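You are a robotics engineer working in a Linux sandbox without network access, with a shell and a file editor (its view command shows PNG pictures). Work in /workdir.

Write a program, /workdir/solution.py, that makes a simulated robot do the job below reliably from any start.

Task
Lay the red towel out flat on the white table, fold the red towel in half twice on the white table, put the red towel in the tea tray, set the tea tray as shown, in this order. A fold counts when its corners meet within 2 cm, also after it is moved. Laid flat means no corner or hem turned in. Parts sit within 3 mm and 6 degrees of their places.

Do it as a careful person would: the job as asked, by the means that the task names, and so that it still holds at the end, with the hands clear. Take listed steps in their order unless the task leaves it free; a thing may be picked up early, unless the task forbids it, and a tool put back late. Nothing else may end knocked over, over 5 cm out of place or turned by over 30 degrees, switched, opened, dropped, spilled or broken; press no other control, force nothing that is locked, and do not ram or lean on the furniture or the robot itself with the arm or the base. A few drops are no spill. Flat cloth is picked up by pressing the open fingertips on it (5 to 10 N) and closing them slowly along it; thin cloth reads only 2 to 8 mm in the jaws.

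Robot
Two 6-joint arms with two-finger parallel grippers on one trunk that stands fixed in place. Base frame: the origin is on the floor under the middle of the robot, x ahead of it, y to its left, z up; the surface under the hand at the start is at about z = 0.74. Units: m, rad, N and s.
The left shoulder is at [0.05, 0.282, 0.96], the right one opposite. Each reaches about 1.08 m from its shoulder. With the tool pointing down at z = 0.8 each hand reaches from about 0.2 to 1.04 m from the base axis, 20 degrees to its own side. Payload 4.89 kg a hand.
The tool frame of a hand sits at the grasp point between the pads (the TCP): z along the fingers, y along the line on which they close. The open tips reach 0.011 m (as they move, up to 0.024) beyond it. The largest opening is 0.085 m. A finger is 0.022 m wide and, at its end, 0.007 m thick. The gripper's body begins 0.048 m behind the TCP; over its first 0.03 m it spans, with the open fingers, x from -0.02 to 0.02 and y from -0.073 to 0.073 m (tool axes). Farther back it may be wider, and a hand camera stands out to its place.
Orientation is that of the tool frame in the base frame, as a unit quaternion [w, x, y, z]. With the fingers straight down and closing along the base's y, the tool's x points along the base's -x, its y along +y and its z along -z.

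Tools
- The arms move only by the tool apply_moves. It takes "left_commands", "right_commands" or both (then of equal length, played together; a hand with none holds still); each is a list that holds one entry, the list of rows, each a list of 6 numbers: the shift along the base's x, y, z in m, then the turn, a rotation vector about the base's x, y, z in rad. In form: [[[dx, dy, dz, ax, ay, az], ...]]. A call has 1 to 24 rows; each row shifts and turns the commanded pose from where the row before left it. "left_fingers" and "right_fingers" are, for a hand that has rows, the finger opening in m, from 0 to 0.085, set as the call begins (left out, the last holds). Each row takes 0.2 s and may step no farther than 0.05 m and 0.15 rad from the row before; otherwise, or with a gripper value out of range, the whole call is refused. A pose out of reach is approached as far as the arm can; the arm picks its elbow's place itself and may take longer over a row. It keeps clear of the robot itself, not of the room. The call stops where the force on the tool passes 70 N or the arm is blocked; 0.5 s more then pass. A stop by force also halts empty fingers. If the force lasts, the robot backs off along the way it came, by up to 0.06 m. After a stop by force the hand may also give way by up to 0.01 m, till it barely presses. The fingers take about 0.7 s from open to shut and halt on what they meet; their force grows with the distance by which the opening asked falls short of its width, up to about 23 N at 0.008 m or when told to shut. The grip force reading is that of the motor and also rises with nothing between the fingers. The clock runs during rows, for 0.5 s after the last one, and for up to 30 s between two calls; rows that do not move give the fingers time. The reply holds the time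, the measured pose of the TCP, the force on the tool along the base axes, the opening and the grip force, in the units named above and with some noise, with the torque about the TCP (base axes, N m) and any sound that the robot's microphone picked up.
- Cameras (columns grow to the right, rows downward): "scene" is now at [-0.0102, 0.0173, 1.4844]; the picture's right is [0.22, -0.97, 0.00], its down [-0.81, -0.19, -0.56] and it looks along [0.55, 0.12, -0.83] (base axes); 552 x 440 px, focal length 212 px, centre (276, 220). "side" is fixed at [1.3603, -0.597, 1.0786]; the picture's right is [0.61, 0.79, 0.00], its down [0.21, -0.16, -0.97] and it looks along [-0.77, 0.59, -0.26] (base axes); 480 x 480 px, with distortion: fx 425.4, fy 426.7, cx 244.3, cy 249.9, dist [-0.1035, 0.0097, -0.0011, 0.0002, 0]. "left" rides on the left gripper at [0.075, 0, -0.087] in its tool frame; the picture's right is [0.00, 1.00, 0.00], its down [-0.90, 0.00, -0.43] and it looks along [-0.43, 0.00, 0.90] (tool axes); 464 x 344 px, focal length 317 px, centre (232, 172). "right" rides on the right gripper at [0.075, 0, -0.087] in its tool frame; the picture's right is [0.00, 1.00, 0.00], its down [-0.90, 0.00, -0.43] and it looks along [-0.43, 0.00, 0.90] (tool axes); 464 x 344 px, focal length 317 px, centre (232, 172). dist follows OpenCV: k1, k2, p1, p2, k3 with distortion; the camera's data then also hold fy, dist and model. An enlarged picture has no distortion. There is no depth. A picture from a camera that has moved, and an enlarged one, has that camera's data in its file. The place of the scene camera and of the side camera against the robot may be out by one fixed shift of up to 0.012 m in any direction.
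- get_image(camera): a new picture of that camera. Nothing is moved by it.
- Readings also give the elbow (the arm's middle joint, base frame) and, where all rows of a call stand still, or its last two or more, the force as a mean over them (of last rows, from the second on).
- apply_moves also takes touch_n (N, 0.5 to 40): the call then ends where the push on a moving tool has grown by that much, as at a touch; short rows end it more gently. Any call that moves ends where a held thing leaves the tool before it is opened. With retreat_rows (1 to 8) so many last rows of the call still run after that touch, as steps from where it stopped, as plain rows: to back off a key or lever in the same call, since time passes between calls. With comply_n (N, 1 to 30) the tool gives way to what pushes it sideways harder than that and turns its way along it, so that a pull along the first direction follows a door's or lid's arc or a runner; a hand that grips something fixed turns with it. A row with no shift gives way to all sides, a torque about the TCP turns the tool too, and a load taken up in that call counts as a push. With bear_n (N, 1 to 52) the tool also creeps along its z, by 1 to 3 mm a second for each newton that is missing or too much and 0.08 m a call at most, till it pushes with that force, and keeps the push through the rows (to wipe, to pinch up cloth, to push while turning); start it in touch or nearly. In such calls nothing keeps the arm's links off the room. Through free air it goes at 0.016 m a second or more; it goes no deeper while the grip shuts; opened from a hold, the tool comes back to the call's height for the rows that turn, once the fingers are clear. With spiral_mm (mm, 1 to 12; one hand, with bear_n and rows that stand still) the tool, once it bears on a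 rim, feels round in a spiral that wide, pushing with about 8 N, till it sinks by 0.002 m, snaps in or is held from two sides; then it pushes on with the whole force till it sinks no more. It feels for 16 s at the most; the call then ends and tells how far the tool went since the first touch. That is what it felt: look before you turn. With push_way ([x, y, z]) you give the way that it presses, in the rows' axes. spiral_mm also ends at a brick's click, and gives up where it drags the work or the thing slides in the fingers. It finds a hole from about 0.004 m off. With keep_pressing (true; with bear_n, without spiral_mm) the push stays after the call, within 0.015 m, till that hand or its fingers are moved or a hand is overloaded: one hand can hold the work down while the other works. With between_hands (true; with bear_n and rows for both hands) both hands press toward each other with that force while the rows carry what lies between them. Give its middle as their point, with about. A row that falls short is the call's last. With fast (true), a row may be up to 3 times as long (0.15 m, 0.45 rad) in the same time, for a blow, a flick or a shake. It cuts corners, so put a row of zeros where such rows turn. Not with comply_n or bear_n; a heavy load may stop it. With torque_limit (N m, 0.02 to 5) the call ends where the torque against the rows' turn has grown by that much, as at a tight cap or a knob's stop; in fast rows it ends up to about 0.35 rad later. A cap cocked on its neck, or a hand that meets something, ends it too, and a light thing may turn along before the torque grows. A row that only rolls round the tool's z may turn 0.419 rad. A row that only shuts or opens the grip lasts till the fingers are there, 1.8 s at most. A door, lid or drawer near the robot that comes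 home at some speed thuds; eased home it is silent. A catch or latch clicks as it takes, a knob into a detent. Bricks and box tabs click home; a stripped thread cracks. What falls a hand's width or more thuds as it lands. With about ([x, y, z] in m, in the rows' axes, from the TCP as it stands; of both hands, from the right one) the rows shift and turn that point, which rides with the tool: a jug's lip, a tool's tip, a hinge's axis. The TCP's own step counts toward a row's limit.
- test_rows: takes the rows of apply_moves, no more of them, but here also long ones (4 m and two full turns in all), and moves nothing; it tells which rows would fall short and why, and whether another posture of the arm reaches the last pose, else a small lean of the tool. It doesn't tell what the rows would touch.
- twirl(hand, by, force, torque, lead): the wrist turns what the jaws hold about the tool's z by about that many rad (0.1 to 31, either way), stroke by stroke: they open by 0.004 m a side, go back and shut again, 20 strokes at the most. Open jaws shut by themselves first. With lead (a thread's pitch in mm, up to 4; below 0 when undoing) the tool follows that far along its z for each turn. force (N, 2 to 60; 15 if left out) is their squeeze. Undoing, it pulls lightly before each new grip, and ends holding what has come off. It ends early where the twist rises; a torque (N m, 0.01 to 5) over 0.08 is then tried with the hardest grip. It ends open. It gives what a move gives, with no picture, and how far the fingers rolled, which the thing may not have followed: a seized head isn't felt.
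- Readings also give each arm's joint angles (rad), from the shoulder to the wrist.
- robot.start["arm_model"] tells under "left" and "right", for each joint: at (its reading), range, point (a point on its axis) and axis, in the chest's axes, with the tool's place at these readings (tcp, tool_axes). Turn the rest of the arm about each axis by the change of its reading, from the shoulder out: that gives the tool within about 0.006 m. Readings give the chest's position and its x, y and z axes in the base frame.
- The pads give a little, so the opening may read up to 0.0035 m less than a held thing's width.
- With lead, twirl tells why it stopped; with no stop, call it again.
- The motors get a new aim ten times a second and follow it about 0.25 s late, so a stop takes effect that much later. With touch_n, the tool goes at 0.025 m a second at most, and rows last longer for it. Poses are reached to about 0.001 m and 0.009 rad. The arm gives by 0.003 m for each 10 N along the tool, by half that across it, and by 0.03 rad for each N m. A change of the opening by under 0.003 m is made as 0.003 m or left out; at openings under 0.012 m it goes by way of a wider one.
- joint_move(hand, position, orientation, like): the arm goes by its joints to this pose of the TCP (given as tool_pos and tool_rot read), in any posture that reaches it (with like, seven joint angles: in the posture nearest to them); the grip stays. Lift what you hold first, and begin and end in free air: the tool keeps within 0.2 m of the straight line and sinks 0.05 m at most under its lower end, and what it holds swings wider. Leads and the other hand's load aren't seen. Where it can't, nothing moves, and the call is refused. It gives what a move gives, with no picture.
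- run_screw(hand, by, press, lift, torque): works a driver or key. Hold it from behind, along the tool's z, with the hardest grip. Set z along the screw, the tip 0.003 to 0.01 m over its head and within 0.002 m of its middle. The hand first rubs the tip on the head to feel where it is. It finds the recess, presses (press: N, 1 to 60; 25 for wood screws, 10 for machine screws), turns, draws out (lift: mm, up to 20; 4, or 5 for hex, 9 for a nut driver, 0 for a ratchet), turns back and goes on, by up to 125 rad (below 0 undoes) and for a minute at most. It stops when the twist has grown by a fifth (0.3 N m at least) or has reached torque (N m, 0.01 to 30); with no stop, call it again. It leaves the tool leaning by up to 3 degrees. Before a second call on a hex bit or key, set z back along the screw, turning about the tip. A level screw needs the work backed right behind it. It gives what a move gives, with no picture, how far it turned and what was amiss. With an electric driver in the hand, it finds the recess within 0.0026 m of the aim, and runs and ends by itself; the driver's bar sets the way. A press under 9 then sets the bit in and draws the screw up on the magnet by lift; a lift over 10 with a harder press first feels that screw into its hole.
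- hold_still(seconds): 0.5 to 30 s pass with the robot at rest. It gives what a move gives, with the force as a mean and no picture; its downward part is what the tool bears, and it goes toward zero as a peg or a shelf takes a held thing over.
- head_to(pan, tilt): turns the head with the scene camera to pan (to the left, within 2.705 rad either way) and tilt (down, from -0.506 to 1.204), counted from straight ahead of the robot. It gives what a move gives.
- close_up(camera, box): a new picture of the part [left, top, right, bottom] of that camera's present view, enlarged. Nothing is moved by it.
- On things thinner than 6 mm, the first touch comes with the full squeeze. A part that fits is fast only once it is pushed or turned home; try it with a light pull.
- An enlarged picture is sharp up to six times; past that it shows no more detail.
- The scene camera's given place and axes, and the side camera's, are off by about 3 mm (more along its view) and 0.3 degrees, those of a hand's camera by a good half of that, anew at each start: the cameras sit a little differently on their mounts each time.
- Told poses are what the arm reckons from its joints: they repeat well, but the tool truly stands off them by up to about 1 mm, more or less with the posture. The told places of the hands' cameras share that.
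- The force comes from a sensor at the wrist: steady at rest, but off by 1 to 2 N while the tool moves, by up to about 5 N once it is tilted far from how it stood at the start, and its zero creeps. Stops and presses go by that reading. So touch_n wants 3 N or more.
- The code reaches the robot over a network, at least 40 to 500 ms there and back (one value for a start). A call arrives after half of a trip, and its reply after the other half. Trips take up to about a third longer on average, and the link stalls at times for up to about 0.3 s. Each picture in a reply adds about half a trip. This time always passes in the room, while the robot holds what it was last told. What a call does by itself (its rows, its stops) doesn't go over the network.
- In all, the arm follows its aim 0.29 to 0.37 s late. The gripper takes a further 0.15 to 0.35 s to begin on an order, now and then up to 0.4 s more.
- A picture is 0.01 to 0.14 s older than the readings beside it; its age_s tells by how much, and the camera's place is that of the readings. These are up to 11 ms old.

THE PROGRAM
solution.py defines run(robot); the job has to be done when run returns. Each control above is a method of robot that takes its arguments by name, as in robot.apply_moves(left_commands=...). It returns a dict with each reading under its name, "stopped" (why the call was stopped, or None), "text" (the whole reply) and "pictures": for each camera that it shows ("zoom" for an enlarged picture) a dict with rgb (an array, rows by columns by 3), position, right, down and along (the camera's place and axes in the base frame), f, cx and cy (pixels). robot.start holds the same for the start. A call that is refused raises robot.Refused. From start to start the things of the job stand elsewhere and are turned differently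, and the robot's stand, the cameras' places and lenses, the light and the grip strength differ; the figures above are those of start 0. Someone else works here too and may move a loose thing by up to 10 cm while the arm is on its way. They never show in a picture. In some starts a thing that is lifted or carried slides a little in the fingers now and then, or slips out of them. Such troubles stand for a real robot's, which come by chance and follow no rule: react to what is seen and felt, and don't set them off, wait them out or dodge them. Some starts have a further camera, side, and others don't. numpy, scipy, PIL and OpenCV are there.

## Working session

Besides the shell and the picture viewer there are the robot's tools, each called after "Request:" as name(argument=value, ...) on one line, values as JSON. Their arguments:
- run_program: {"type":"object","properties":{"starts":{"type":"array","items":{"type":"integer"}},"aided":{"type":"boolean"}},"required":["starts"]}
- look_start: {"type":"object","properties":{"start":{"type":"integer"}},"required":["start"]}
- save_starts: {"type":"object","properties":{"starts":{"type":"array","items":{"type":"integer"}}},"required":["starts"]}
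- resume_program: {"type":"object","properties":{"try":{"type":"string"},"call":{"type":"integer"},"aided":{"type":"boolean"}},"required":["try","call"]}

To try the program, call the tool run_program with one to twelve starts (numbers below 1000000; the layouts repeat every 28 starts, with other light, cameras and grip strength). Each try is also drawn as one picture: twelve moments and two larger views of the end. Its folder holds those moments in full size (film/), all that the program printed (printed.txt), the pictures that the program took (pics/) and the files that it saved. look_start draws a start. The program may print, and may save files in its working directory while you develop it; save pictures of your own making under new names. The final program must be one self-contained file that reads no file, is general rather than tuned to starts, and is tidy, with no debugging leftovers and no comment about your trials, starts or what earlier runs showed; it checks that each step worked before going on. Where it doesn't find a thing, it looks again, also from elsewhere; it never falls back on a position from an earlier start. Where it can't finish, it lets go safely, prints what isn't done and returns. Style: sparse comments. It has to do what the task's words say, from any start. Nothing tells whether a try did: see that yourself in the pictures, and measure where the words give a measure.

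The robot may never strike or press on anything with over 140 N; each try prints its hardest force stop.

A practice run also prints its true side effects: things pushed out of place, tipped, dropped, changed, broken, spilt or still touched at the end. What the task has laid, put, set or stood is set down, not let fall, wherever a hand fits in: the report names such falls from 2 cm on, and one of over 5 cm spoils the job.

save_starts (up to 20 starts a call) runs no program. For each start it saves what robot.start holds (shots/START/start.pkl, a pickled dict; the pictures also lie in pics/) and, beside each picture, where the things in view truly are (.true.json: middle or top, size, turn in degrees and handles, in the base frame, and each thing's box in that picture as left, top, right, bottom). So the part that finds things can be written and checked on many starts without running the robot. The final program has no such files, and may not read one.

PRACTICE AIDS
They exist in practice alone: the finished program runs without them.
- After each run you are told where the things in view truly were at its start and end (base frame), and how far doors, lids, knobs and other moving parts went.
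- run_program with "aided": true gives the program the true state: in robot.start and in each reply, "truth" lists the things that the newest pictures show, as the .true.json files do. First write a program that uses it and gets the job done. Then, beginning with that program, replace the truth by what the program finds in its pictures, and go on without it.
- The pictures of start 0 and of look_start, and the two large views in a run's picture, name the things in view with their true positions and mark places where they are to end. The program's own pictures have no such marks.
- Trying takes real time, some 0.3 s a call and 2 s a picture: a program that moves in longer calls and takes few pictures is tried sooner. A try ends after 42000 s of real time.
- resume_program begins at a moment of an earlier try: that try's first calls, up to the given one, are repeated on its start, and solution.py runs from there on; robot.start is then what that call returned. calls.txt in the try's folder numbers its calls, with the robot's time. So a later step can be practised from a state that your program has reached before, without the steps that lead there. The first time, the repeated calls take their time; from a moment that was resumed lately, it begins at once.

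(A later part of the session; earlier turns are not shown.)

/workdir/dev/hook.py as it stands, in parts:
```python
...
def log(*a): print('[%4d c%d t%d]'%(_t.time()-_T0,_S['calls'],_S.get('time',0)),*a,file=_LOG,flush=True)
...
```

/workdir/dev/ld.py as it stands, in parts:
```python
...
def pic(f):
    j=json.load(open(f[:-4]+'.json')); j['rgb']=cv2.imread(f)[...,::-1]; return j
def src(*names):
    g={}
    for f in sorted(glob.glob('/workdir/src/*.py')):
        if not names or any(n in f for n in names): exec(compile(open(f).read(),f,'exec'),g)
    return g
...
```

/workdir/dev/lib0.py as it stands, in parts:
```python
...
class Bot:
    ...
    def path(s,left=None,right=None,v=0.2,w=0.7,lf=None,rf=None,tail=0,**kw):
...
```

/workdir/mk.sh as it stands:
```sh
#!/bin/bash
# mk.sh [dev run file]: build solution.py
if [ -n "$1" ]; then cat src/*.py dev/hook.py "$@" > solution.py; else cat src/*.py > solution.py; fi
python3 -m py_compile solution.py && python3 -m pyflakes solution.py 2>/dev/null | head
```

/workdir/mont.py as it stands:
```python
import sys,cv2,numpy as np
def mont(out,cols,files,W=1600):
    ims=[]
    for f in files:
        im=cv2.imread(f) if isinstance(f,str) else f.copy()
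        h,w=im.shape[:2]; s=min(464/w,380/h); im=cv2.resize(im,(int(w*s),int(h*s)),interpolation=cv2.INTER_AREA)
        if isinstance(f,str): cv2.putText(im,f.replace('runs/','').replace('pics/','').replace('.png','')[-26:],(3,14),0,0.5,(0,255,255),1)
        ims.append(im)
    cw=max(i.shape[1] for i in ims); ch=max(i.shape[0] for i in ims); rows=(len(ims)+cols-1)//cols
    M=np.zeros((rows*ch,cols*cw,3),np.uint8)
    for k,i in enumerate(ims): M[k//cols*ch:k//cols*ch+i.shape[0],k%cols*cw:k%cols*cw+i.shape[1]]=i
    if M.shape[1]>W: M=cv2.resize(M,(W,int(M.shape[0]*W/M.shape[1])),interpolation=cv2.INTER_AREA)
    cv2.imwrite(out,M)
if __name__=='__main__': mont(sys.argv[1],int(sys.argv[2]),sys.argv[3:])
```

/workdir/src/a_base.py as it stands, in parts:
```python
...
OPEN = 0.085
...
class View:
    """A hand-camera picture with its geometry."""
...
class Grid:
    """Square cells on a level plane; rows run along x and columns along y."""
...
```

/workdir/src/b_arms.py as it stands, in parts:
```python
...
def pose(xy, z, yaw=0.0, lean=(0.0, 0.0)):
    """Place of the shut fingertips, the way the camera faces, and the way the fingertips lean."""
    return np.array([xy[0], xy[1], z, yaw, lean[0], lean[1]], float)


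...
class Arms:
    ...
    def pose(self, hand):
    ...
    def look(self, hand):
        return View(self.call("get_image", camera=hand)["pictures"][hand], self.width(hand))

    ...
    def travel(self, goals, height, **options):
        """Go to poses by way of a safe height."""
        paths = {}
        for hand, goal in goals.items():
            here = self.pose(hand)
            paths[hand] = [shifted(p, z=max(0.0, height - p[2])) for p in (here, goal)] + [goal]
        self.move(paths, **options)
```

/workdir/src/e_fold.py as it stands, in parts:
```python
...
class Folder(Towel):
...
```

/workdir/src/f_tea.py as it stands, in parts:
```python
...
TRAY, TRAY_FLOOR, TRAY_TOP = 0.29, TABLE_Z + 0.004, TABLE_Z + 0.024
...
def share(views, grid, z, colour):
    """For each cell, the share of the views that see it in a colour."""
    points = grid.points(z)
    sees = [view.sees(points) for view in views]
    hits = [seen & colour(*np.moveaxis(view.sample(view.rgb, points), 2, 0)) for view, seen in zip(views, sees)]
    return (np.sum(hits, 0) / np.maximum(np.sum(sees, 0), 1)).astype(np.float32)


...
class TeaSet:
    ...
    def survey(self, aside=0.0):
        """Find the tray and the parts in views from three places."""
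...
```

```bash
cd /workdir && cat > dev/tea1.py <<'E'
import sys; sys.path.insert(0,'/workdir/dev')
from ld import *
globals().update(src())
def load(run,ks):
    fs=sorted(glob.glob('/workdir/runs/%s/pics/*_right.png'%run)); return [View(pic(fs[k])) for k in ks]
if __name__=='__main__':
  rows=[]
  for run,ks,e in(('058_start2',(2,3,4),-0.331),('058_start0',(-9,-8,-7),-0.281)):
    V=load(run,ks); grid=Grid((0.2,e),(0.8,e+0.58),0.001)
    m=share(V,grid,TRAY_TOP,golden)
    rows.append(np.hstack([cv2.resize(np.clip(v.rgb[...,::-1],0,255).astype(np.uint8),(400,296)) for v in V]+[cv2.resize(cv2.cvtColor((m.T[::-1]*255).astype(np.uint8),8),(306,296))]))
  cv2.imwrite('v/m1.png',np.vstack(rows))
E
python3 dev/tea1.py
```

```text
(no output)
```

View /workdir/v/m1.png

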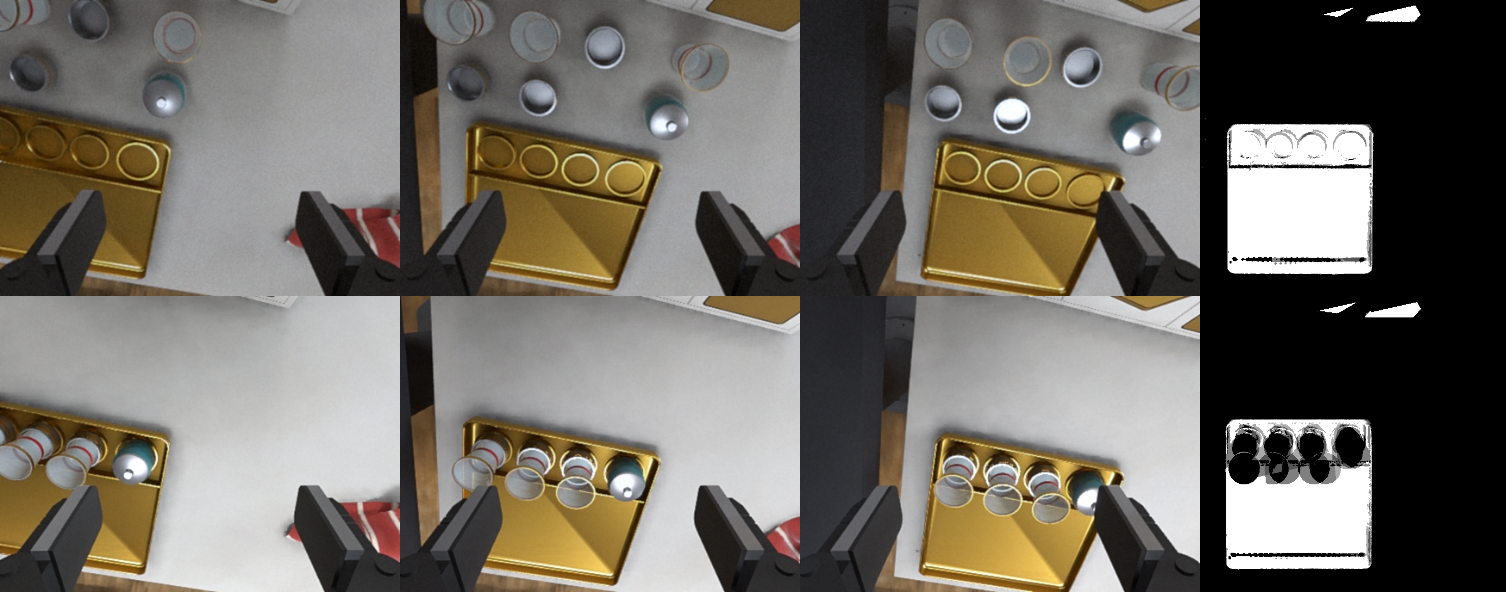

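```bash
cd /workdir && cat > dev/r9.py <<'E'
def run(robot):
    arms=Arms(robot); t=Folder(arms); t.survey(); e=t.edge; log('edge',e)
    arms.travel({"left": pose((0.85, 0.3), 1.1, lean=(0.3, 0))}, 0.9, fingers=OPEN)
    for x,y,z in ((0.58,0.45,0.99),(0.48,0.45,0.99),(0.39,0.45,0.99),(0.3,0.45,0.99),(0.38,0.3,1.03),(0.5,0.3,1.03)):
        arms.travel({"right": pose((x,e+y),z,-1.35,(0,0.12))}, 0.95, fingers=OPEN, rest=1); arms.look('right')
E
./mk.sh dev/r9.py
```

```text
(no output)
```

Request:
run_program(starts=[2,9,12,21,25,27,4,17], aided=true)

```text
start 2: the program ran to its end; ended at 25 s after 15 calls; force stops 0; side effects: none; picture: runs/059_start2/film.png
truly, at the start (base frame, m): red towel middle [0.93, -0.099, 0.768], its own corners [[0.955, -0.094, 0.741], [1.036, -0.099, 0.741], [0.87, -0.072, 0.755], [0.772, -0.155, 0.743]], 17% lying open; white table top [0.87, 0.035, 0.74], turned 0.0 degrees; tea tray top [0.395, -0.188, 0.744], turned 0.0 degrees; glass holder middle [0.251, 0.057, 0.755], turned -169.0 degrees; gold-rimmed tea glass middle [0.256, 0.137, 0.78], turned 135.0 degrees; glass holder middle [0.344, 0.059, 0.755], turned -13.0 degrees; gold-rimmed tea glass middle [0.34, 0.137, 0.78], turned -141.0 degrees; glass holder middle [0.415, 0.14, 0.755], turned -179.0 degrees; gold-rimmed tea glass middle [0.523, 0.148, 0.78], turned -92.0 degrees; sugar shaker middle [0.516, 0.071, 0.772], turned 171.0 degrees; hex nut middle [0.686, 0.458, 0.809], turned 93.0 degrees; hex nut middle [0.642, 0.46, 0.809], turned 89.0 degrees; hex nut middle [0.686, 0.495, 0.809], turned 92.0 degrees; hex nut middle [0.64, 0.493, 0.809], turned 90.0 degrees; fixings tray middle [0.66, 0.52, 0.82], turned 90.0 degrees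; hex nut middle [0.685, 0.53, 0.809], turned 92.0 degrees
truly, at the end (base frame, m): red towel middle [0.93, -0.099, 0.768], its own corners [[0.955, -0.094, 0.741], [1.036, -0.099, 0.741], [0.87, -0.072, 0.755], [0.772, -0.155, 0.743]], 17% lying open; white table top [0.87, 0.035, 0.74], turned 0.0 degrees; tea tray top [0.395, -0.188, 0.744], turned 0.0 degrees; glass holder middle [0.251, 0.057, 0.755], turned -169.0 degrees; gold-rimmed tea glass middle [0.256, 0.137, 0.78], turned 135.0 degrees; glass holder middle [0.344, 0.059, 0.755], turned -13.0 degrees; gold-rimmed tea glass middle [0.34, 0.137, 0.78], turned -141.0 degrees; glass holder middle [0.415, 0.14, 0.755], turned -179.0 degrees; gold-rimmed tea glass middle [0.523, 0.148, 0.78], turned -92.0 degrees; sugar shaker middle [0.516, 0.071, 0.772], turned 171.0 degrees; tea tray middle [0.395, -0.145, 0.752], turned 0.0 degrees; hex nut middle [0.686, 0.458, 0.809], turned 93.0 degrees; hex nut middle [0.686, 0.495, 0.809], turned 92.0 degrees; tea tray leaflet middle [0.44, 0.298, 0.873], turned -1.0 degrees; hex nut middle [0.642, 0.46, 0.809], turned 89.0 degrees; hex nut middle [0.685, 0.53, 0.809], turned 92.0 degrees
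truly, parts that move: button press lever turns from 0 (shut) to 80 (open) degrees: -0 at the start, -0 to -0 on the way, -0 at the end

start 9: the program ran to its end; ended at 19 s after 15 calls; force stops 0; side effects: none; picture: runs/059_start9/film.png
truly, at the start (base frame, m): red towel middle [0.93, -0.099, 0.768], its own corners [[0.955, -0.094, 0.741], [1.036, -0.099, 0.741], [0.87, -0.072, 0.755], [0.772, -0.155, 0.743]], 17% lying open; white table top [0.87, 0.035, 0.74], turned 0.0 degrees; tea tray top [0.395, -0.188, 0.744], turned 0.0 degrees; glass holder middle [0.273, 0.043, 0.755], turned 1.0 degrees; gold-rimmed tea glass middle [0.544, 0.14, 0.78], turned 153.0 degrees; glass holder middle [0.271, 0.129, 0.755], turned -1.0 degrees; gold-rimmed tea glass middle [0.391, 0.078, 0.762], turned 13.0 degrees; glass holder middle [0.449, 0.065, 0.755], turned 106.0 degrees; gold-rimmed tea glass middle [0.448, 0.141, 0.781], turned 13.0 degrees; sugar shaker middle [0.547, 0.061, 0.772], turned -1.0 degrees; tea tray leaflet middle [0.502, 0.335, 0.875], turned 29.0 degrees; tea tray middle [0.395, -0.145, 0.752], turned 0.0 degrees; button press ram middle [0.36, 0.5, 0.896], slid to 0.0 (shut 0.0, open 0.042); button press lever middle [0.375, 0.532, 1.125], turned to -0.0 degrees (shut 0.0, open 80.0); upholstery button middle [0.52, 0.54, 0.806], turned 90.0 degrees; fixings tray middle [0.662, 0.524, 0.82], turned 90.0 degrees
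truly, at the end (base frame, m): red towel middle [0.93, -0.099, 0.768], its own corners [[0.955, -0.094, 0.741], [1.036, -0.099, 0.741], [0.87, -0.072, 0.755], [0.772, -0.155, 0.743]], 17% lying open; white table top [0.87, 0.035, 0.74], turned 0.0 degrees; tea tray top [0.395, -0.188, 0.744], turned 0.0 degrees; glass holder middle [0.273, 0.043, 0.755], turned 1.0 degrees; gold-rimmed tea glass middle [0.544, 0.14, 0.78], turned 153.0 degrees; glass holder middle [0.271, 0.129, 0.755], turned -1.0 degrees; gold-rimmed tea glass middle [0.391, 0.078, 0.762], turned 13.0 degrees; glass holder middle [0.449, 0.065, 0.755], turned 106.0 degrees; gold-rimmed tea glass middle [0.448, 0.141, 0.781], turned 13.0 degrees; sugar shaker middle [0.547, 0.061, 0.772], turned -1.0 degrees; tea tray middle [0.395, -0.145, 0.752], turned 0.0 degrees; tea tray leaflet middle [0.502, 0.335, 0.875], turned 29.0 degrees; hex nut middle [0.686, 0.532, 0.809], turned 92.0 degrees; fixings tray middle [0.662, 0.524, 0.82], turned 90.0 degrees
truly, parts that move: button press ram slides from 0 (shut) to 42 (open) mm: 0 at the start, 0 to 0 on the way, 0 at the end; button press lever turns from 0 (shut) to 80 (open) degrees: -0 at the start, -0 to -0 on the way, -0 at the end

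start 12: the program ran to its end; ended at 22 s after 15 calls; force stops 0; side effects: none; picture: runs/059_start12/film.png
truly, at the start (base frame, m): red towel middle [0.93, -0.099, 0.768], its own corners [[0.955, -0.094, 0.741], [1.036, -0.099, 0.741], [0.87, -0.072, 0.755], [0.772, -0.155, 0.743]], 17% lying open; white table top [0.87, 0.035, 0.74], turned 0.0 degrees; tea tray top [0.395, -0.188, 0.744], turned 0.0 degrees; glass holder middle [0.242, 0.051, 0.755], turned 78.0 degrees; gold-rimmed tea glass middle [0.261, 0.148, 0.78], turned -17.0 degrees; glass holder middle [0.343, 0.086, 0.755], turned -70.0 degrees; gold-rimmed tea glass middle [0.367, 0.158, 0.78], turned -1.0 degrees; glass holder middle [0.442, 0.068, 0.755], turned 8.0 degrees; gold-rimmed tea glass middle [0.454, 0.14, 0.78], turned 0.0 degrees; sugar shaker middle [0.544, 0.121, 0.772], turned 66.0 degrees; tea tray leaflet middle [0.439, 0.298, 0.873], turned -1.0 degrees; button press ram middle [0.36, 0.5, 0.896], slid to 0.0 (shut 0.0, open 0.042); upholstery button middle [0.52, 0.495, 0.806], turned 90.0 degrees; button press lever middle [0.375, 0.532, 1.125], turned to -0.0 degrees (shut 0.0, open 80.0); tea tray middle [0.395, -0.145, 0.752], turned 0.0 degrees; upholstery button middle [0.52, 0.54, 0.806], turned 90.0 degrees
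truly, at the end (base frame, m): red towel middle [0.93, -0.099, 0.768], its own corners [[0.955, -0.094, 0.741], [1.036, -0.099, 0.741], [0.87, -0.072, 0.755], [0.772, -0.155, 0.743]], 17% lying open; white table top [0.87, 0.035, 0.74], turned 0.0 degrees; tea tray top [0.395, -0.188, 0.744], turned 0.0 degrees; glass holder middle [0.242, 0.051, 0.755], turned 78.0 degrees; gold-rimmed tea glass middle [0.261, 0.148, 0.78], turned -17.0 degrees; glass holder middle [0.343, 0.086, 0.755], turned -70.0 degrees; gold-rimmed tea glass middle [0.367, 0.158, 0.78], turned -1.0 degrees; glass holder middle [0.442, 0.068, 0.755], turned 8.0 degrees; gold-rimmed tea glass middle [0.454, 0.14, 0.78], turned 0.0 degrees; sugar shaker middle [0.544, 0.121, 0.772], turned 66.0 degrees; tea tray middle [0.395, -0.145, 0.752], turned 0.0 degrees; tea tray leaflet middle [0.439, 0.298, 0.873], turned -1.0 degrees; hex nut middle [0.685, 0.53, 0.809], turned 92.0 degrees; fixings tray middle [0.66, 0.52, 0.82], turned 90.0 degrees; hex nut middle [0.641, 0.532, 0.809], turned 91.0 degrees
truly, parts that move: button press ram slides from 0 (shut) to 42 (open) mm: 0 at the start, 0 to 0 on the way, 0 at the end; button press lever turns from 0 (shut) to 80 (open) degrees: -0 at the start, -0 to -0 on the way, -0 at the end

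start 21: the program ran to its end; ended at 22 s after 15 calls; force stops 0; side effects: none; picture: runs/059_start21/film.png
truly, at the start (base frame, m): red towel middle [0.93, -0.049, 0.768], its own corners [[0.955, -0.044, 0.741], [1.036, -0.049, 0.741], [0.87, -0.022, 0.755], [0.772, -0.105, 0.743]], 17% lying open; white table top [0.87, 0.085, 0.74], turned 0.0 degrees; tea tray top [0.395, -0.138, 0.744], turned 0.0 degrees; glass holder middle [0.256, 0.102, 0.755], turned 150.0 degrees; gold-rimmed tea glass middle [0.294, 0.191, 0.78], turned -2.0 degrees; glass holder middle [0.354, 0.097, 0.755], turned -174.0 degrees; gold-rimmed tea glass middle [0.366, 0.175, 0.78], turned 15.0 degrees; glass holder middle [0.433, 0.098, 0.755], turned 5.0 degrees; gold-rimmed tea glass middle [0.451, 0.185, 0.78], turned 31.0 degrees; sugar shaker middle [0.54, 0.175, 0.772], turned 125.0 degrees; tea tray leaflet middle [0.45, 0.332, 0.873], turned 0.0 degrees; upholstery button middle [0.52, 0.5, 0.806], turned 90.0 degrees; fixings tray middle [0.66, 0.57, 0.82], turned 90.0 degrees; tea tray middle [0.395, -0.095, 0.752], turned 0.0 degrees; upholstery button middle [0.52, 0.59, 0.806], turned 90.0 degrees; button press lever middle [0.375, 0.582, 1.125], turned to -0.0 degrees (shut 0.0, open 80.0)
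truly, at the end (base frame, m): red towel middle [0.93, -0.049, 0.768], its own corners [[0.955, -0.044, 0.741], [1.036, -0.049, 0.741], [0.87, -0.022, 0.755], [0.772, -0.105, 0.743]], 17% lying open; white table top [0.87, 0.085, 0.74], turned 0.0 degrees; tea tray top [0.395, -0.138, 0.744], turned 0.0 degrees; glass holder middle [0.256, 0.102, 0.755], turned 150.0 degrees; gold-rimmed tea glass middle [0.294, 0.191, 0.78], turned -2.0 degrees; glass holder middle [0.354, 0.097, 0.755], turned -174.0 degrees; gold-rimmed tea glass middle [0.366, 0.175, 0.78], turned 15.0 degrees; glass holder middle [0.433, 0.098, 0.755], turned 5.0 degrees; gold-rimmed tea glass middle [0.451, 0.185, 0.78], turned 31.0 degrees; sugar shaker middle [0.54, 0.175, 0.772], turned 125.0 degrees; tea tray middle [0.395, -0.095, 0.752], turned 0.0 degrees; tea tray leaflet middle [0.45, 0.332, 0.873], turned 0.0 degrees
truly, parts that move: button press lever turns from 0 (shut) to 80 (open) degrees: -0 at the start, -0 to -0 on the way, -0 at the end

start 25: the program ran to its end; ended at 23 s after 15 calls; force stops 0; side effects: none; picture: runs/059_start25/film.png
truly, at the start (base frame, m): red towel middle [0.93, -0.049, 0.768], its own corners [[0.955, -0.044, 0.741], [1.036, -0.049, 0.741], [0.87, -0.022, 0.755], [0.772, -0.105, 0.743]], 17% lying open; white table top [0.87, 0.085, 0.74], turned 0.0 degrees; tea tray top [0.395, -0.138, 0.744], turned 0.0 degrees; glass holder middle [0.276, 0.1, 0.755], turned -98.0 degrees; gold-rimmed tea glass middle [0.275, 0.182, 0.78], turned 151.0 degrees; glass holder middle [0.375, 0.094, 0.755], turned 5.0 degrees; gold-rimmed tea glass middle [0.369, 0.188, 0.78], turned -82.0 degrees; glass holder middle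 [0.492, 0.096, 0.755], turned -11.0 degrees; gold-rimmed tea glass middle [0.456, 0.189, 0.78], turned 13.0 degrees; sugar shaker middle [0.539, 0.18, 0.772], turned -68.0 degrees; tea tray leaflet middle [0.468, 0.341, 0.873], turned 0.0 degrees; fixings tray middle [0.66, 0.57, 0.82], turned 90.0 degrees; upholstery button middle [0.52, 0.5, 0.806], turned 90.0 degrees; upholstery button middle [0.52, 0.545, 0.806], turned 90.0 degrees; tea tray middle [0.395, -0.095, 0.752], turned 0.0 degrees; upholstery button middle [0.52, 0.59, 0.806], turned 90.0 degrees
truly, at the end (base frame, m): red towel middle [0.93, -0.049, 0.768], its own corners [[0.955, -0.044, 0.741], [1.036, -0.049, 0.741], [0.87, -0.022, 0.755], [0.772, -0.105, 0.743]], 17% lying open; white table top [0.87, 0.085, 0.74], turned 0.0 degrees; tea tray top [0.395, -0.138, 0.744], turned 0.0 degrees; glass holder middle [0.276, 0.1, 0.755], turned -98.0 degrees; gold-rimmed tea glass middle [0.275, 0.182, 0.78], turned 151.0 degrees; glass holder middle [0.375, 0.094, 0.755], turned 5.0 degrees; gold-rimmed tea glass middle [0.369, 0.188, 0.78], turned -82.0 degrees; glass holder middle [0.492, 0.096, 0.755], turned -11.0 degrees; gold-rimmed tea glass middle [0.456, 0.189, 0.78], turned 13.0 degrees; sugar shaker middle [0.539, 0.18, 0.772], turned -68.0 degrees; tea tray middle [0.395, -0.095, 0.752], turned 0.0 degrees; tea tray leaflet middle [0.468, 0.341, 0.873], turned 0.0 degrees
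truly, parts that move: button press lever turns from 0 (shut) to 80 (open) degrees: -0 at the start, -0 to -0 on the way, -0 at the end

start 27: the program ran to its end; ended at 20 s after 15 calls; force stops 0; side effects: none; picture: runs/059_start27/film.png
truly, at the start (base frame, m): red towel middle [0.93, -0.049, 0.768], its own corners [[0.955, -0.044, 0.741], [1.036, -0.049, 0.741], [0.87, -0.022, 0.755], [0.772, -0.105, 0.743]], 17% lying open; white table top [0.87, 0.085, 0.74], turned 0.0 degrees; tea tray top [0.395, -0.138, 0.744], turned 0.0 degrees; glass holder middle [0.252, 0.1, 0.755], turned 113.0 degrees; gold-rimmed tea glass middle [0.28, 0.192, 0.78], turned 0.0 degrees; glass holder middle [0.356, 0.117, 0.755], turned 53.0 degrees; gold-rimmed tea glass middle [0.36, 0.192, 0.78], turned 0.0 degrees; glass holder middle [0.443, 0.101, 0.755], turned 6.0 degrees; gold-rimmed tea glass middle [0.44, 0.192, 0.78], turned 0.0 degrees; sugar shaker middle [0.529, 0.169, 0.772], turned -14.0 degrees; tea tray leaflet middle [0.438, 0.336, 0.873], turned -2.0 degrees; button press lever middle [0.375, 0.582, 1.125], turned to -0.0 degrees (shut 0.0, open 80.0); tea tray middle [0.395, -0.095, 0.752], turned 0.0 degrees; button press ram middle [0.36, 0.55, 0.896], slid to 0.0 (shut 0.0, open 0.042); hex nut middle [0.64, 0.543, 0.809], turned 90.0 degrees; hex nut middle [0.686, 0.545, 0.809], turned 92.0 degrees
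truly, at the end (base frame, m): red towel middle [0.93, -0.049, 0.768], its own corners [[0.955, -0.044, 0.741], [1.036, -0.049, 0.741], [0.87, -0.022, 0.755], [0.772, -0.105, 0.743]], 17% lying open; white table top [0.87, 0.085, 0.74], turned 0.0 degrees; tea tray top [0.395, -0.138, 0.744], turned 0.0 degrees; glass holder middle [0.252, 0.1, 0.755], turned 113.0 degrees; gold-rimmed tea glass middle [0.28, 0.192, 0.78], turned 0.0 degrees; glass holder middle [0.356, 0.117, 0.755], turned 53.0 degrees; gold-rimmed tea glass middle [0.36, 0.192, 0.78], turned 0.0 degrees; glass holder middle [0.443, 0.101, 0.755], turned 6.0 degrees; gold-rimmed tea glass middle [0.44, 0.192, 0.78], turned 0.0 degrees; sugar shaker middle [0.529, 0.169, 0.772], turned -14.0 degrees; tea tray middle [0.395, -0.095, 0.752], turned 0.0 degrees; tea tray leaflet middle [0.438, 0.336, 0.873], turned -2.0 degrees; hex nut middle [0.686, 0.545, 0.809], turned 92.0 degrees; hex nut middle [0.64, 0.543, 0.809], turned 90.0 degrees
truly, parts that move: button press lever turns from 0 (shut) to 80 (open) degrees: -0 at the start, -0 to -0 on the way, -0 at the end; button press ram slides from 0 (shut) to 42 (open) mm: 0 at the start, 0 to 0 on the way, 0 at the end

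start 4: the program ran to its end; ended at 21 s after 15 calls; force stops 0; side effects: none; picture: runs/059_start4/film.png
truly, at the start (base frame, m): red towel middle [0.93, -0.049, 0.768], its own corners [[0.955, -0.044, 0.741], [1.036, -0.049, 0.741], [0.87, -0.022, 0.755], [0.772, -0.105, 0.743]], 17% lying open; white table top [0.87, 0.085, 0.74], turned 0.0 degrees; tea tray top [0.395, -0.138, 0.744], turned 0.0 degrees; glass holder middle [0.259, 0.127, 0.755], turned 7.0 degrees; gold-rimmed tea glass middle [0.287, 0.202, 0.78], turned -10.0 degrees; glass holder middle [0.34, 0.102, 0.755], turned -13.0 degrees; gold-rimmed tea glass middle [0.358, 0.189, 0.78], turned 3.0 degrees; glass holder middle [0.424, 0.106, 0.755], turned -176.0 degrees; gold-rimmed tea glass middle [0.435, 0.177, 0.78], turned -6.0 degrees; sugar shaker middle [0.518, 0.16, 0.772], turned -59.0 degrees; hex nut middle [0.686, 0.508, 0.809], turned 93.0 degrees; hex nut middle [0.642, 0.51, 0.809], turned 89.0 degrees; hex nut middle [0.686, 0.545, 0.809], turned 92.0 degrees; hex nut middle [0.64, 0.543, 0.809], turned 90.0 degrees; fixings tray middle [0.66, 0.57, 0.82], turned 90.0 degrees; hex nut middle [0.685, 0.58, 0.809], turned 92.0 degrees
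truly, at the end (base frame, m): red towel middle [0.93, -0.049, 0.768], its own corners [[0.955, -0.044, 0.741], [1.036, -0.049, 0.741], [0.87, -0.022, 0.755], [0.772, -0.105, 0.743]], 17% lying open; white table top [0.87, 0.085, 0.74], turned 0.0 degrees; tea tray top [0.395, -0.138, 0.744], turned 0.0 degrees; glass holder middle [0.259, 0.127, 0.755], turned 7.0 degrees; gold-rimmed tea glass middle [0.287, 0.202, 0.78], turned -10.0 degrees; glass holder middle [0.34, 0.102, 0.755], turned -13.0 degrees; gold-rimmed tea glass middle [0.358, 0.189, 0.78], turned 3.0 degrees; glass holder middle [0.424, 0.106, 0.755], turned -176.0 degrees; gold-rimmed tea glass middle [0.435, 0.177, 0.78], turned -6.0 degrees; sugar shaker middle [0.518, 0.16, 0.772], turned -59.0 degrees; tea tray middle [0.395, -0.095, 0.752], turned 0.0 degrees; tea tray leaflet middle [0.44, 0.344, 0.873], turned 0.0 degrees; hex nut middle [0.686, 0.508, 0.809], turned 93.0 degrees; hex nut middle [0.686, 0.545, 0.809], turned 92.0 degrees; hex nut middle [0.642, 0.51, 0.809], turned 89.0 degrees; hex nut middle [0.64, 0.543, 0.809], turned 90.0 degrees
truly, parts that move: button press lever turns from 0 (shut) to 80 (open) degrees: -0 at the start, -0 to -0 on the way, -0 at the end

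start 17: the program ran to its end; ended at 20 s after 15 calls; force stops 0; side effects: none; picture: runs/059_start17/film.png
truly, at the start (base frame, m): red towel middle [0.93, -0.099, 0.768], its own corners [[0.955, -0.094, 0.741], [1.036, -0.099, 0.741], [0.87, -0.072, 0.755], [0.772, -0.155, 0.743]], 17% lying open; white table top [0.87, 0.035, 0.74], turned 0.0 degrees; tea tray top [0.395, -0.188, 0.744], turned 0.0 degrees; glass holder middle [0.256, 0.053, 0.755], turned -4.0 degrees; gold-rimmed tea glass middle [0.28, 0.132, 0.78], turned -14.0 degrees; glass holder middle [0.343, 0.052, 0.755], turned -3.0 degrees; gold-rimmed tea glass middle [0.395, 0.134, 0.78], turned -36.0 degrees; glass holder middle [0.503, 0.129, 0.755], turned -72.0 degrees; gold-rimmed tea glass middle [0.591, 0.137, 0.78], turned 113.0 degrees; sugar shaker middle [0.468, 0.046, 0.772], turned -7.0 degrees; tea tray leaflet middle [0.436, 0.303, 0.873], turned -1.0 degrees; button press ram middle [0.36, 0.5, 0.896], slid to 0.0 (shut 0.0, open 0.042); button press lever middle [0.375, 0.532, 1.125], turned to -0.0 degrees (shut 0.0, open 80.0); tea tray middle [0.395, -0.145, 0.752], turned 0.0 degrees; upholstery button middle [0.52, 0.54, 0.806], turned 90.0 degrees
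truly, at the end (base frame, m): red towel middle [0.93, -0.099, 0.768], its own corners [[0.955, -0.094, 0.741], [1.036, -0.099, 0.741], [0.87, -0.072, 0.755], [0.772, -0.155, 0.743]], 17% lying open; white table top [0.87, 0.035, 0.74], turned 0.0 degrees; tea tray top [0.395, -0.188, 0.744], turned 0.0 degrees; glass holder middle [0.256, 0.053, 0.755], turned -4.0 degrees; gold-rimmed tea glass middle [0.28, 0.132, 0.78], turned -14.0 degrees; glass holder middle [0.343, 0.052, 0.755], turned -3.0 degrees; gold-rimmed tea glass middle [0.395, 0.134, 0.78], turned -36.0 degrees; glass holder middle [0.503, 0.129, 0.755], turned -72.0 degrees; gold-rimmed tea glass middle [0.591, 0.137, 0.78], turned 113.0 degrees; sugar shaker middle [0.468, 0.046, 0.772], turned -7.0 degrees; tea tray middle [0.395, -0.145, 0.752], turned 0.0 degrees; tea tray leaflet middle [0.436, 0.303, 0.873], turned -1.0 degrees; fixings tray middle [0.66, 0.52, 0.82], turned 90.0 degrees
truly, parts that move: button press ram slides from 0 (shut) to 42 (open) mm: 0 at the start, 0 to 0 on the way, 0 at the end; button press lever turns from 0 (shut) to 80 (open) degrees: -0 at the start, -0 to -0 on the way, -0 at the end
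```

```bash
cd /workdir; ls; wc -l src/*; cat mk.sh; ls runs | tail -20
```

```text
__pycache__
brief.sh
dev
last.sh
lg.py
mk.sh
mont.py
om.sh
pics
runs
shots
solution.py
src
start0
summ.py
sv.sh
v
zm.sh
  113 src/a_base.py
  154 src/b_arms.py
  131 src/c_outline.py
  328 src/d_towel.py
  125 src/e_fold.py
  269 src/f_tea.py
 1120 total
#!/bin/bash
# mk.sh [dev run file]: build solution.py
if [ -n "$1" ]; then cat src/*.py dev/hook.py "$@" > solution.py; else cat src/*.py > solution.py; fi
python3 -m py_compile solution.py && python3 -m pyflakes solution.py 2>/dev/null | head
051_start110
051_start111
051_start113
051_start114
052_start100
053_start100
054_start100
055_start100
056_start100
057_start100
058_start0
058_start2
059_start12
059_start17
059_start2
059_start21
059_start25
059_start27
059_start4
059_start9
```

```bash
cd /workdir; cat src/a_base.py src/b_arms.py
```

```text
"""Lay the red towel flat, fold it twice, put it in the tea tray and set the tray."""
from collections import namedtuple

import cv2
import numpy as np
from scipy import ndimage, optimize, signal
from scipy.spatial.transform import Rotation

HANDS = ("left", "right")
SIDE = {"left": 1, "right": -1}
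TABLE_Z = 0.74
CLOTH_Z = TABLE_Z + 0.002
OPEN = 0.085
TIP = 0.024  # shut fingertips beyond the TCP
DOWN = np.diag([-1.0, 1.0, -1.0])
X, Y = np.eye(2)


class Trouble(Exception):
    """A step did not work."""


def turn(x=0.0, y=0.0, z=0.0):
    return Rotation.from_rotvec([x, y, z]).as_matrix()


def unit(v):
    return np.asarray(v, float) / max(np.linalg.norm(v), 1e-9)


def heading(angle):
    return np.array([np.cos(angle), np.sin(angle)])


def bearing(v):
    return float(np.arctan2(v[1], v[0]))


def left_of(v):
    return np.array([-v[1], v[0]])


def wrap(angle):
    return (angle + np.pi) % (2 * np.pi) - np.pi


def dist(a, b):
    return float(np.linalg.norm(np.subtract(a, b)))


def disc(radius):
    r = int(round(radius))
    return (np.hypot(*np.mgrid[-r:r + 1, -r:r + 1]) <= r + 0.3).astype(np.uint8)


class View:
    """A hand-camera picture with its geometry."""

    def __init__(self, picture, opening=OPEN):
        self.rgb = self.balanced(np.asarray(picture["rgb"], np.float32))
        self.origin = np.asarray(picture["position"], float)
        self.axes = np.array([picture["right"], picture["down"], picture["along"]], float)
        self.f = picture["f"]
        self.centre = np.array([picture["cx"], picture["cy"]]) - 0.5
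        rows, cols = np.indices(self.rgb.shape[:2])
        below, beside = (rows - self.centre[1]) / self.f, abs(cols - self.centre[0]) / self.f
        above_fingers = below < 0.05 + 8 * opening ** 2
        self.clear = (above_fingers | (beside < 4 * opening - 0.025)).astype(np.float32)

    @staticmethod
    def balanced(rgb):
        """The picture with the colour cast of the table taken out."""
        px = rgb.reshape(-1, 3)
        top, low = px.max(1), px.min(1)
        grey = px[(top - low < 0.22 * top) & (top > 90) & (top < 250)]
        if len(grey) < 500:
            return rgb
        cast = np.median(grey / grey.mean(1, keepdims=True), axis=0)
        clipped = np.clip((rgb.min(2, keepdims=True) - 235) / 20, 0, 1)
        return (rgb / (cast + (1 - cast) * clipped)).astype(np.float32)

    def project(self, points):
        d = (np.asarray(points, float) - self.origin) @ self.axes.T
        return self.centre + self.f * d[..., :2] / np.maximum(d[..., 2:], 1e-3)

    def sample(self, image, points):
        uv = self.project(points).astype(np.float32)
        flat = uv.reshape(-1, uv.shape[-2], 2)
        got = cv2.remap(image, flat[..., 0], flat[..., 1], cv2.INTER_LINEAR)
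        return got.reshape(uv.shape[:-1] + image.shape[2:])

    def sees(self, points):
        return self.sample(self.clear, points) > 0.99


class Grid:
    """Square cells on a level plane; rows run along x and columns along y."""

    def __init__(self, low, high, step):
        self.low, self.step = np.asarray(low, float), step
        self.x = np.arange(low[0], high[0], step)
        self.y = np.arange(low[1], high[1], step)

    def points(self, z):
        x, y = np.meshgrid(self.x, self.y, indexing="ij")
        return np.stack([x, y, np.full_like(x, z)], -1)

    def place(self, cells):
        return self.low + self.step * np.asarray(cells, float)

    def at(self, image, xy):
        cells = np.moveaxis((np.asarray(xy) - self.low) / self.step, -1, 0)
        return ndimage.map_coordinates(image.astype(np.float32), cells, order=1)


# ---------------------------------------------------------------- arms

def pose(xy, z, yaw=0.0, lean=(0.0, 0.0)):
    """Place of the shut fingertips, the way the camera faces, and the way the fingertips lean."""
    return np.array([xy[0], xy[1], z, yaw, lean[0], lean[1]], float)


def shifted(p, xy=(0.0, 0.0), z=0.0):
    return p + pose(xy, z)


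def rotation(p):
    return turn(x=p[5], y=-p[4]) @ turn(z=p[3]) @ DOWN


def tcp(p):
    return p[:3] - TIP * rotation(p)[:, 2]


def arm_span(hand, p):
    """How far the arm's two long links stretch for a pose, and their bearing."""
    along = rotation(p)[:, 2]
    wrist = tcp(p) - 0.242 * along - [0.06, 0.42 * SIDE[hand], 0.96]
    pan = bearing(wrist) + SIDE[hand] * np.arcsin(min(1, 0.134 / np.linalg.norm(wrist[:2])))
    joint = wrist - 0.1 * unit(np.cross(along, [-np.sin(pan), np.cos(pan), 0]))
    return np.hypot(joint[:2] @ heading(pan), joint[2]), pan


def in_reach(hand, p):
    return arm_span(hand, p)[0] < 0.803


def can_roll(hand, p):
    return abs(arm_span(hand, p)[1] - p[3]) < 2.9


def eased(hand, p, away=None):
    """The pose, leaned outward as far as the arm needs to reach it."""
    if away is None:
        away = unit([p[0], max(0.0, p[1] - 0.42 * SIDE[hand])])
    options = [p + pose((0, 0), 0, lean=more * away) for more in np.arange(0, 1.3 - p[4], 0.03)]
    return next((q for q in options if in_reach(hand, q)),
                min(options, key=lambda q: arm_span(hand, q)[0]))


def viewpoint(hand, at, height, yaw=0.0, least=-0.25):
    """A pose whose camera, at a height over the table, looks as steeply down on a place as reach allows."""
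    for lean in np.arange(least, 0.8, 0.05):
        back = height * np.tan(0.25 + lean) - 0.111 * np.sin(lean) - 0.075 * np.cos(lean)
        p = pose(at - back * heading(yaw), TABLE_Z + height - 0.111 * np.cos(lean) + 0.075 * np.sin(lean),
                 yaw, lean * heading(yaw))
        if in_reach(hand, p):
            break
    return p


class Arms:
    def __init__(self, robot):
        self.robot = robot
        self.now = dict(robot.start)

    def call(self, tool, **args):
        try:
            reply = getattr(self.robot, tool)(**args)
        except self.robot.Refused as refusal:
            raise Trouble(f"{tool} was refused: {refusal}") from refusal
        self.now.update(reply)
        return reply

    def width(self, hand):
        return self.now[hand + "_grip_width"]

    def force(self, hand):
        return np.array(self.now[hand + "_contact_force"])

    def pose(self, hand):
        w, x, y, z = self.now[hand + "_tool_rot"]
        axes = Rotation.from_quat([x, y, z, w]).as_matrix()
        tips = np.array(self.now[hand + "_tool_pos"]) + TIP * axes[:, 2]
        lean = unit(axes[:2, 2]) * np.arctan2(np.linalg.norm(axes[:2, 2]), -axes[2, 2])
        yaw = bearing((turn(x=lean[1], y=-lean[0]).T @ axes @ DOWN)[:, 0])
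        joints = self.now[hand + "_joint angles"]
        rolled = SIDE[hand] * (joints[-1] - joints[0])
        return pose(tips, tips[2], rolled + wrap(yaw - rolled), lean)

    def look(self, hand):
        return View(self.call("get_image", camera=hand)["pictures"][hand], self.width(hand))

    def rows(self, paths, speed):
        """Rows that take the hands through their poses in step."""
        trails = {hand: [self.pose(hand)] for hand in paths}
        for k in range(max(len(path) for path in paths.values())):
            legs = {hand: (trails[hand][-1], eased(hand, path[min(k, len(path) - 1)]))
                    for hand, path in paths.items()}
            count = 1
            for a, b in legs.values():
                way, swing = dist(a[:3], b[:3]), dist(a[3:], b[3:])
                count = max(count, way / (0.2 * speed), (way + TIP * swing) / 0.049, swing / 0.135)
            for hand, (a, b) in legs.items():
                trails[hand] += list(np.linspace(a, b, int(np.ceil(count)) + 1)[1:])
        rows = {}
        for hand, trail in trails.items():
            turns = Rotation.from_matrix([rotation(p) for p in trail])
            steps = np.diff([tcp(p) for p in trail], axis=0)
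            rows[hand] = np.hstack([steps, (turns[1:] * turns[:-1].inv()).as_rotvec()]).tolist()
        return rows, {hand: trail[-1] for hand, trail in trails.items()}

    def play(self, rows, fingers=None, **options):
        """Run rows; tells why they were stopped, if they were."""
        for first in range(0, max(map(len, rows.values())), 24):
            args = {hand + "_commands": [part[first:first + 24]] for hand, part in rows.items()}
            if fingers is not None:
                args.update({hand + "_fingers": float(fingers) for hand in rows})
            stopped = self.call("apply_moves", **args, **options)["stopped"]
            if stopped:
                return stopped
        return None

    def move(self, paths, speed=0.25, fingers=None, rest=0):
        paths = {hand: np.atleast_2d(path) for hand, path in paths.items()}
        for _ in range(2):
            rows, ends = self.rows(paths, speed)
            stopped = self.play({hand: part + [[0.0] * 6] * rest for hand, part in rows.items()}, fingers)
            if not (stopped and "in row 1 " in stopped and "left the tool" in stopped):
                break
        if stopped:
            raise Trouble(stopped)
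        for hand, end in ends.items():
            if dist(self.pose(hand)[:3], end[:3]) > 0.025:
                raise Trouble(f"the {hand} hand fell short")

    def feel(self, hand, goal, newtons, speed=0.05):
        """Creep toward a pose; tells whether something resisted on the way."""
        rows, _ = self.rows({hand: [goal]}, speed)
        stopped = self.play(rows, touch_n=newtons)
        if stopped and "left the tool" in stopped:
            raise Trouble(stopped)
        return bool(stopped)

    def grip(self, hands, opening, rows=4, **options):
        self.play({hand: [[0.0] * 6] * rows for hand in hands}, opening, **options)

    def shift(self, hands, xy=(0.0, 0.0), z=0.0, **options):
        self.move({hand: shifted(self.pose(hand), xy, z) for hand in hands}, **options)

    def travel(self, goals, height, **options):
        """Go to poses by way of a safe height."""
        paths = {}
        for hand, goal in goals.items():
            here = self.pose(hand)
            paths[hand] = [shifted(p, z=max(0.0, height - p[2])) for p in (here, goal)] + [goal]
        self.move(paths, **options)
```

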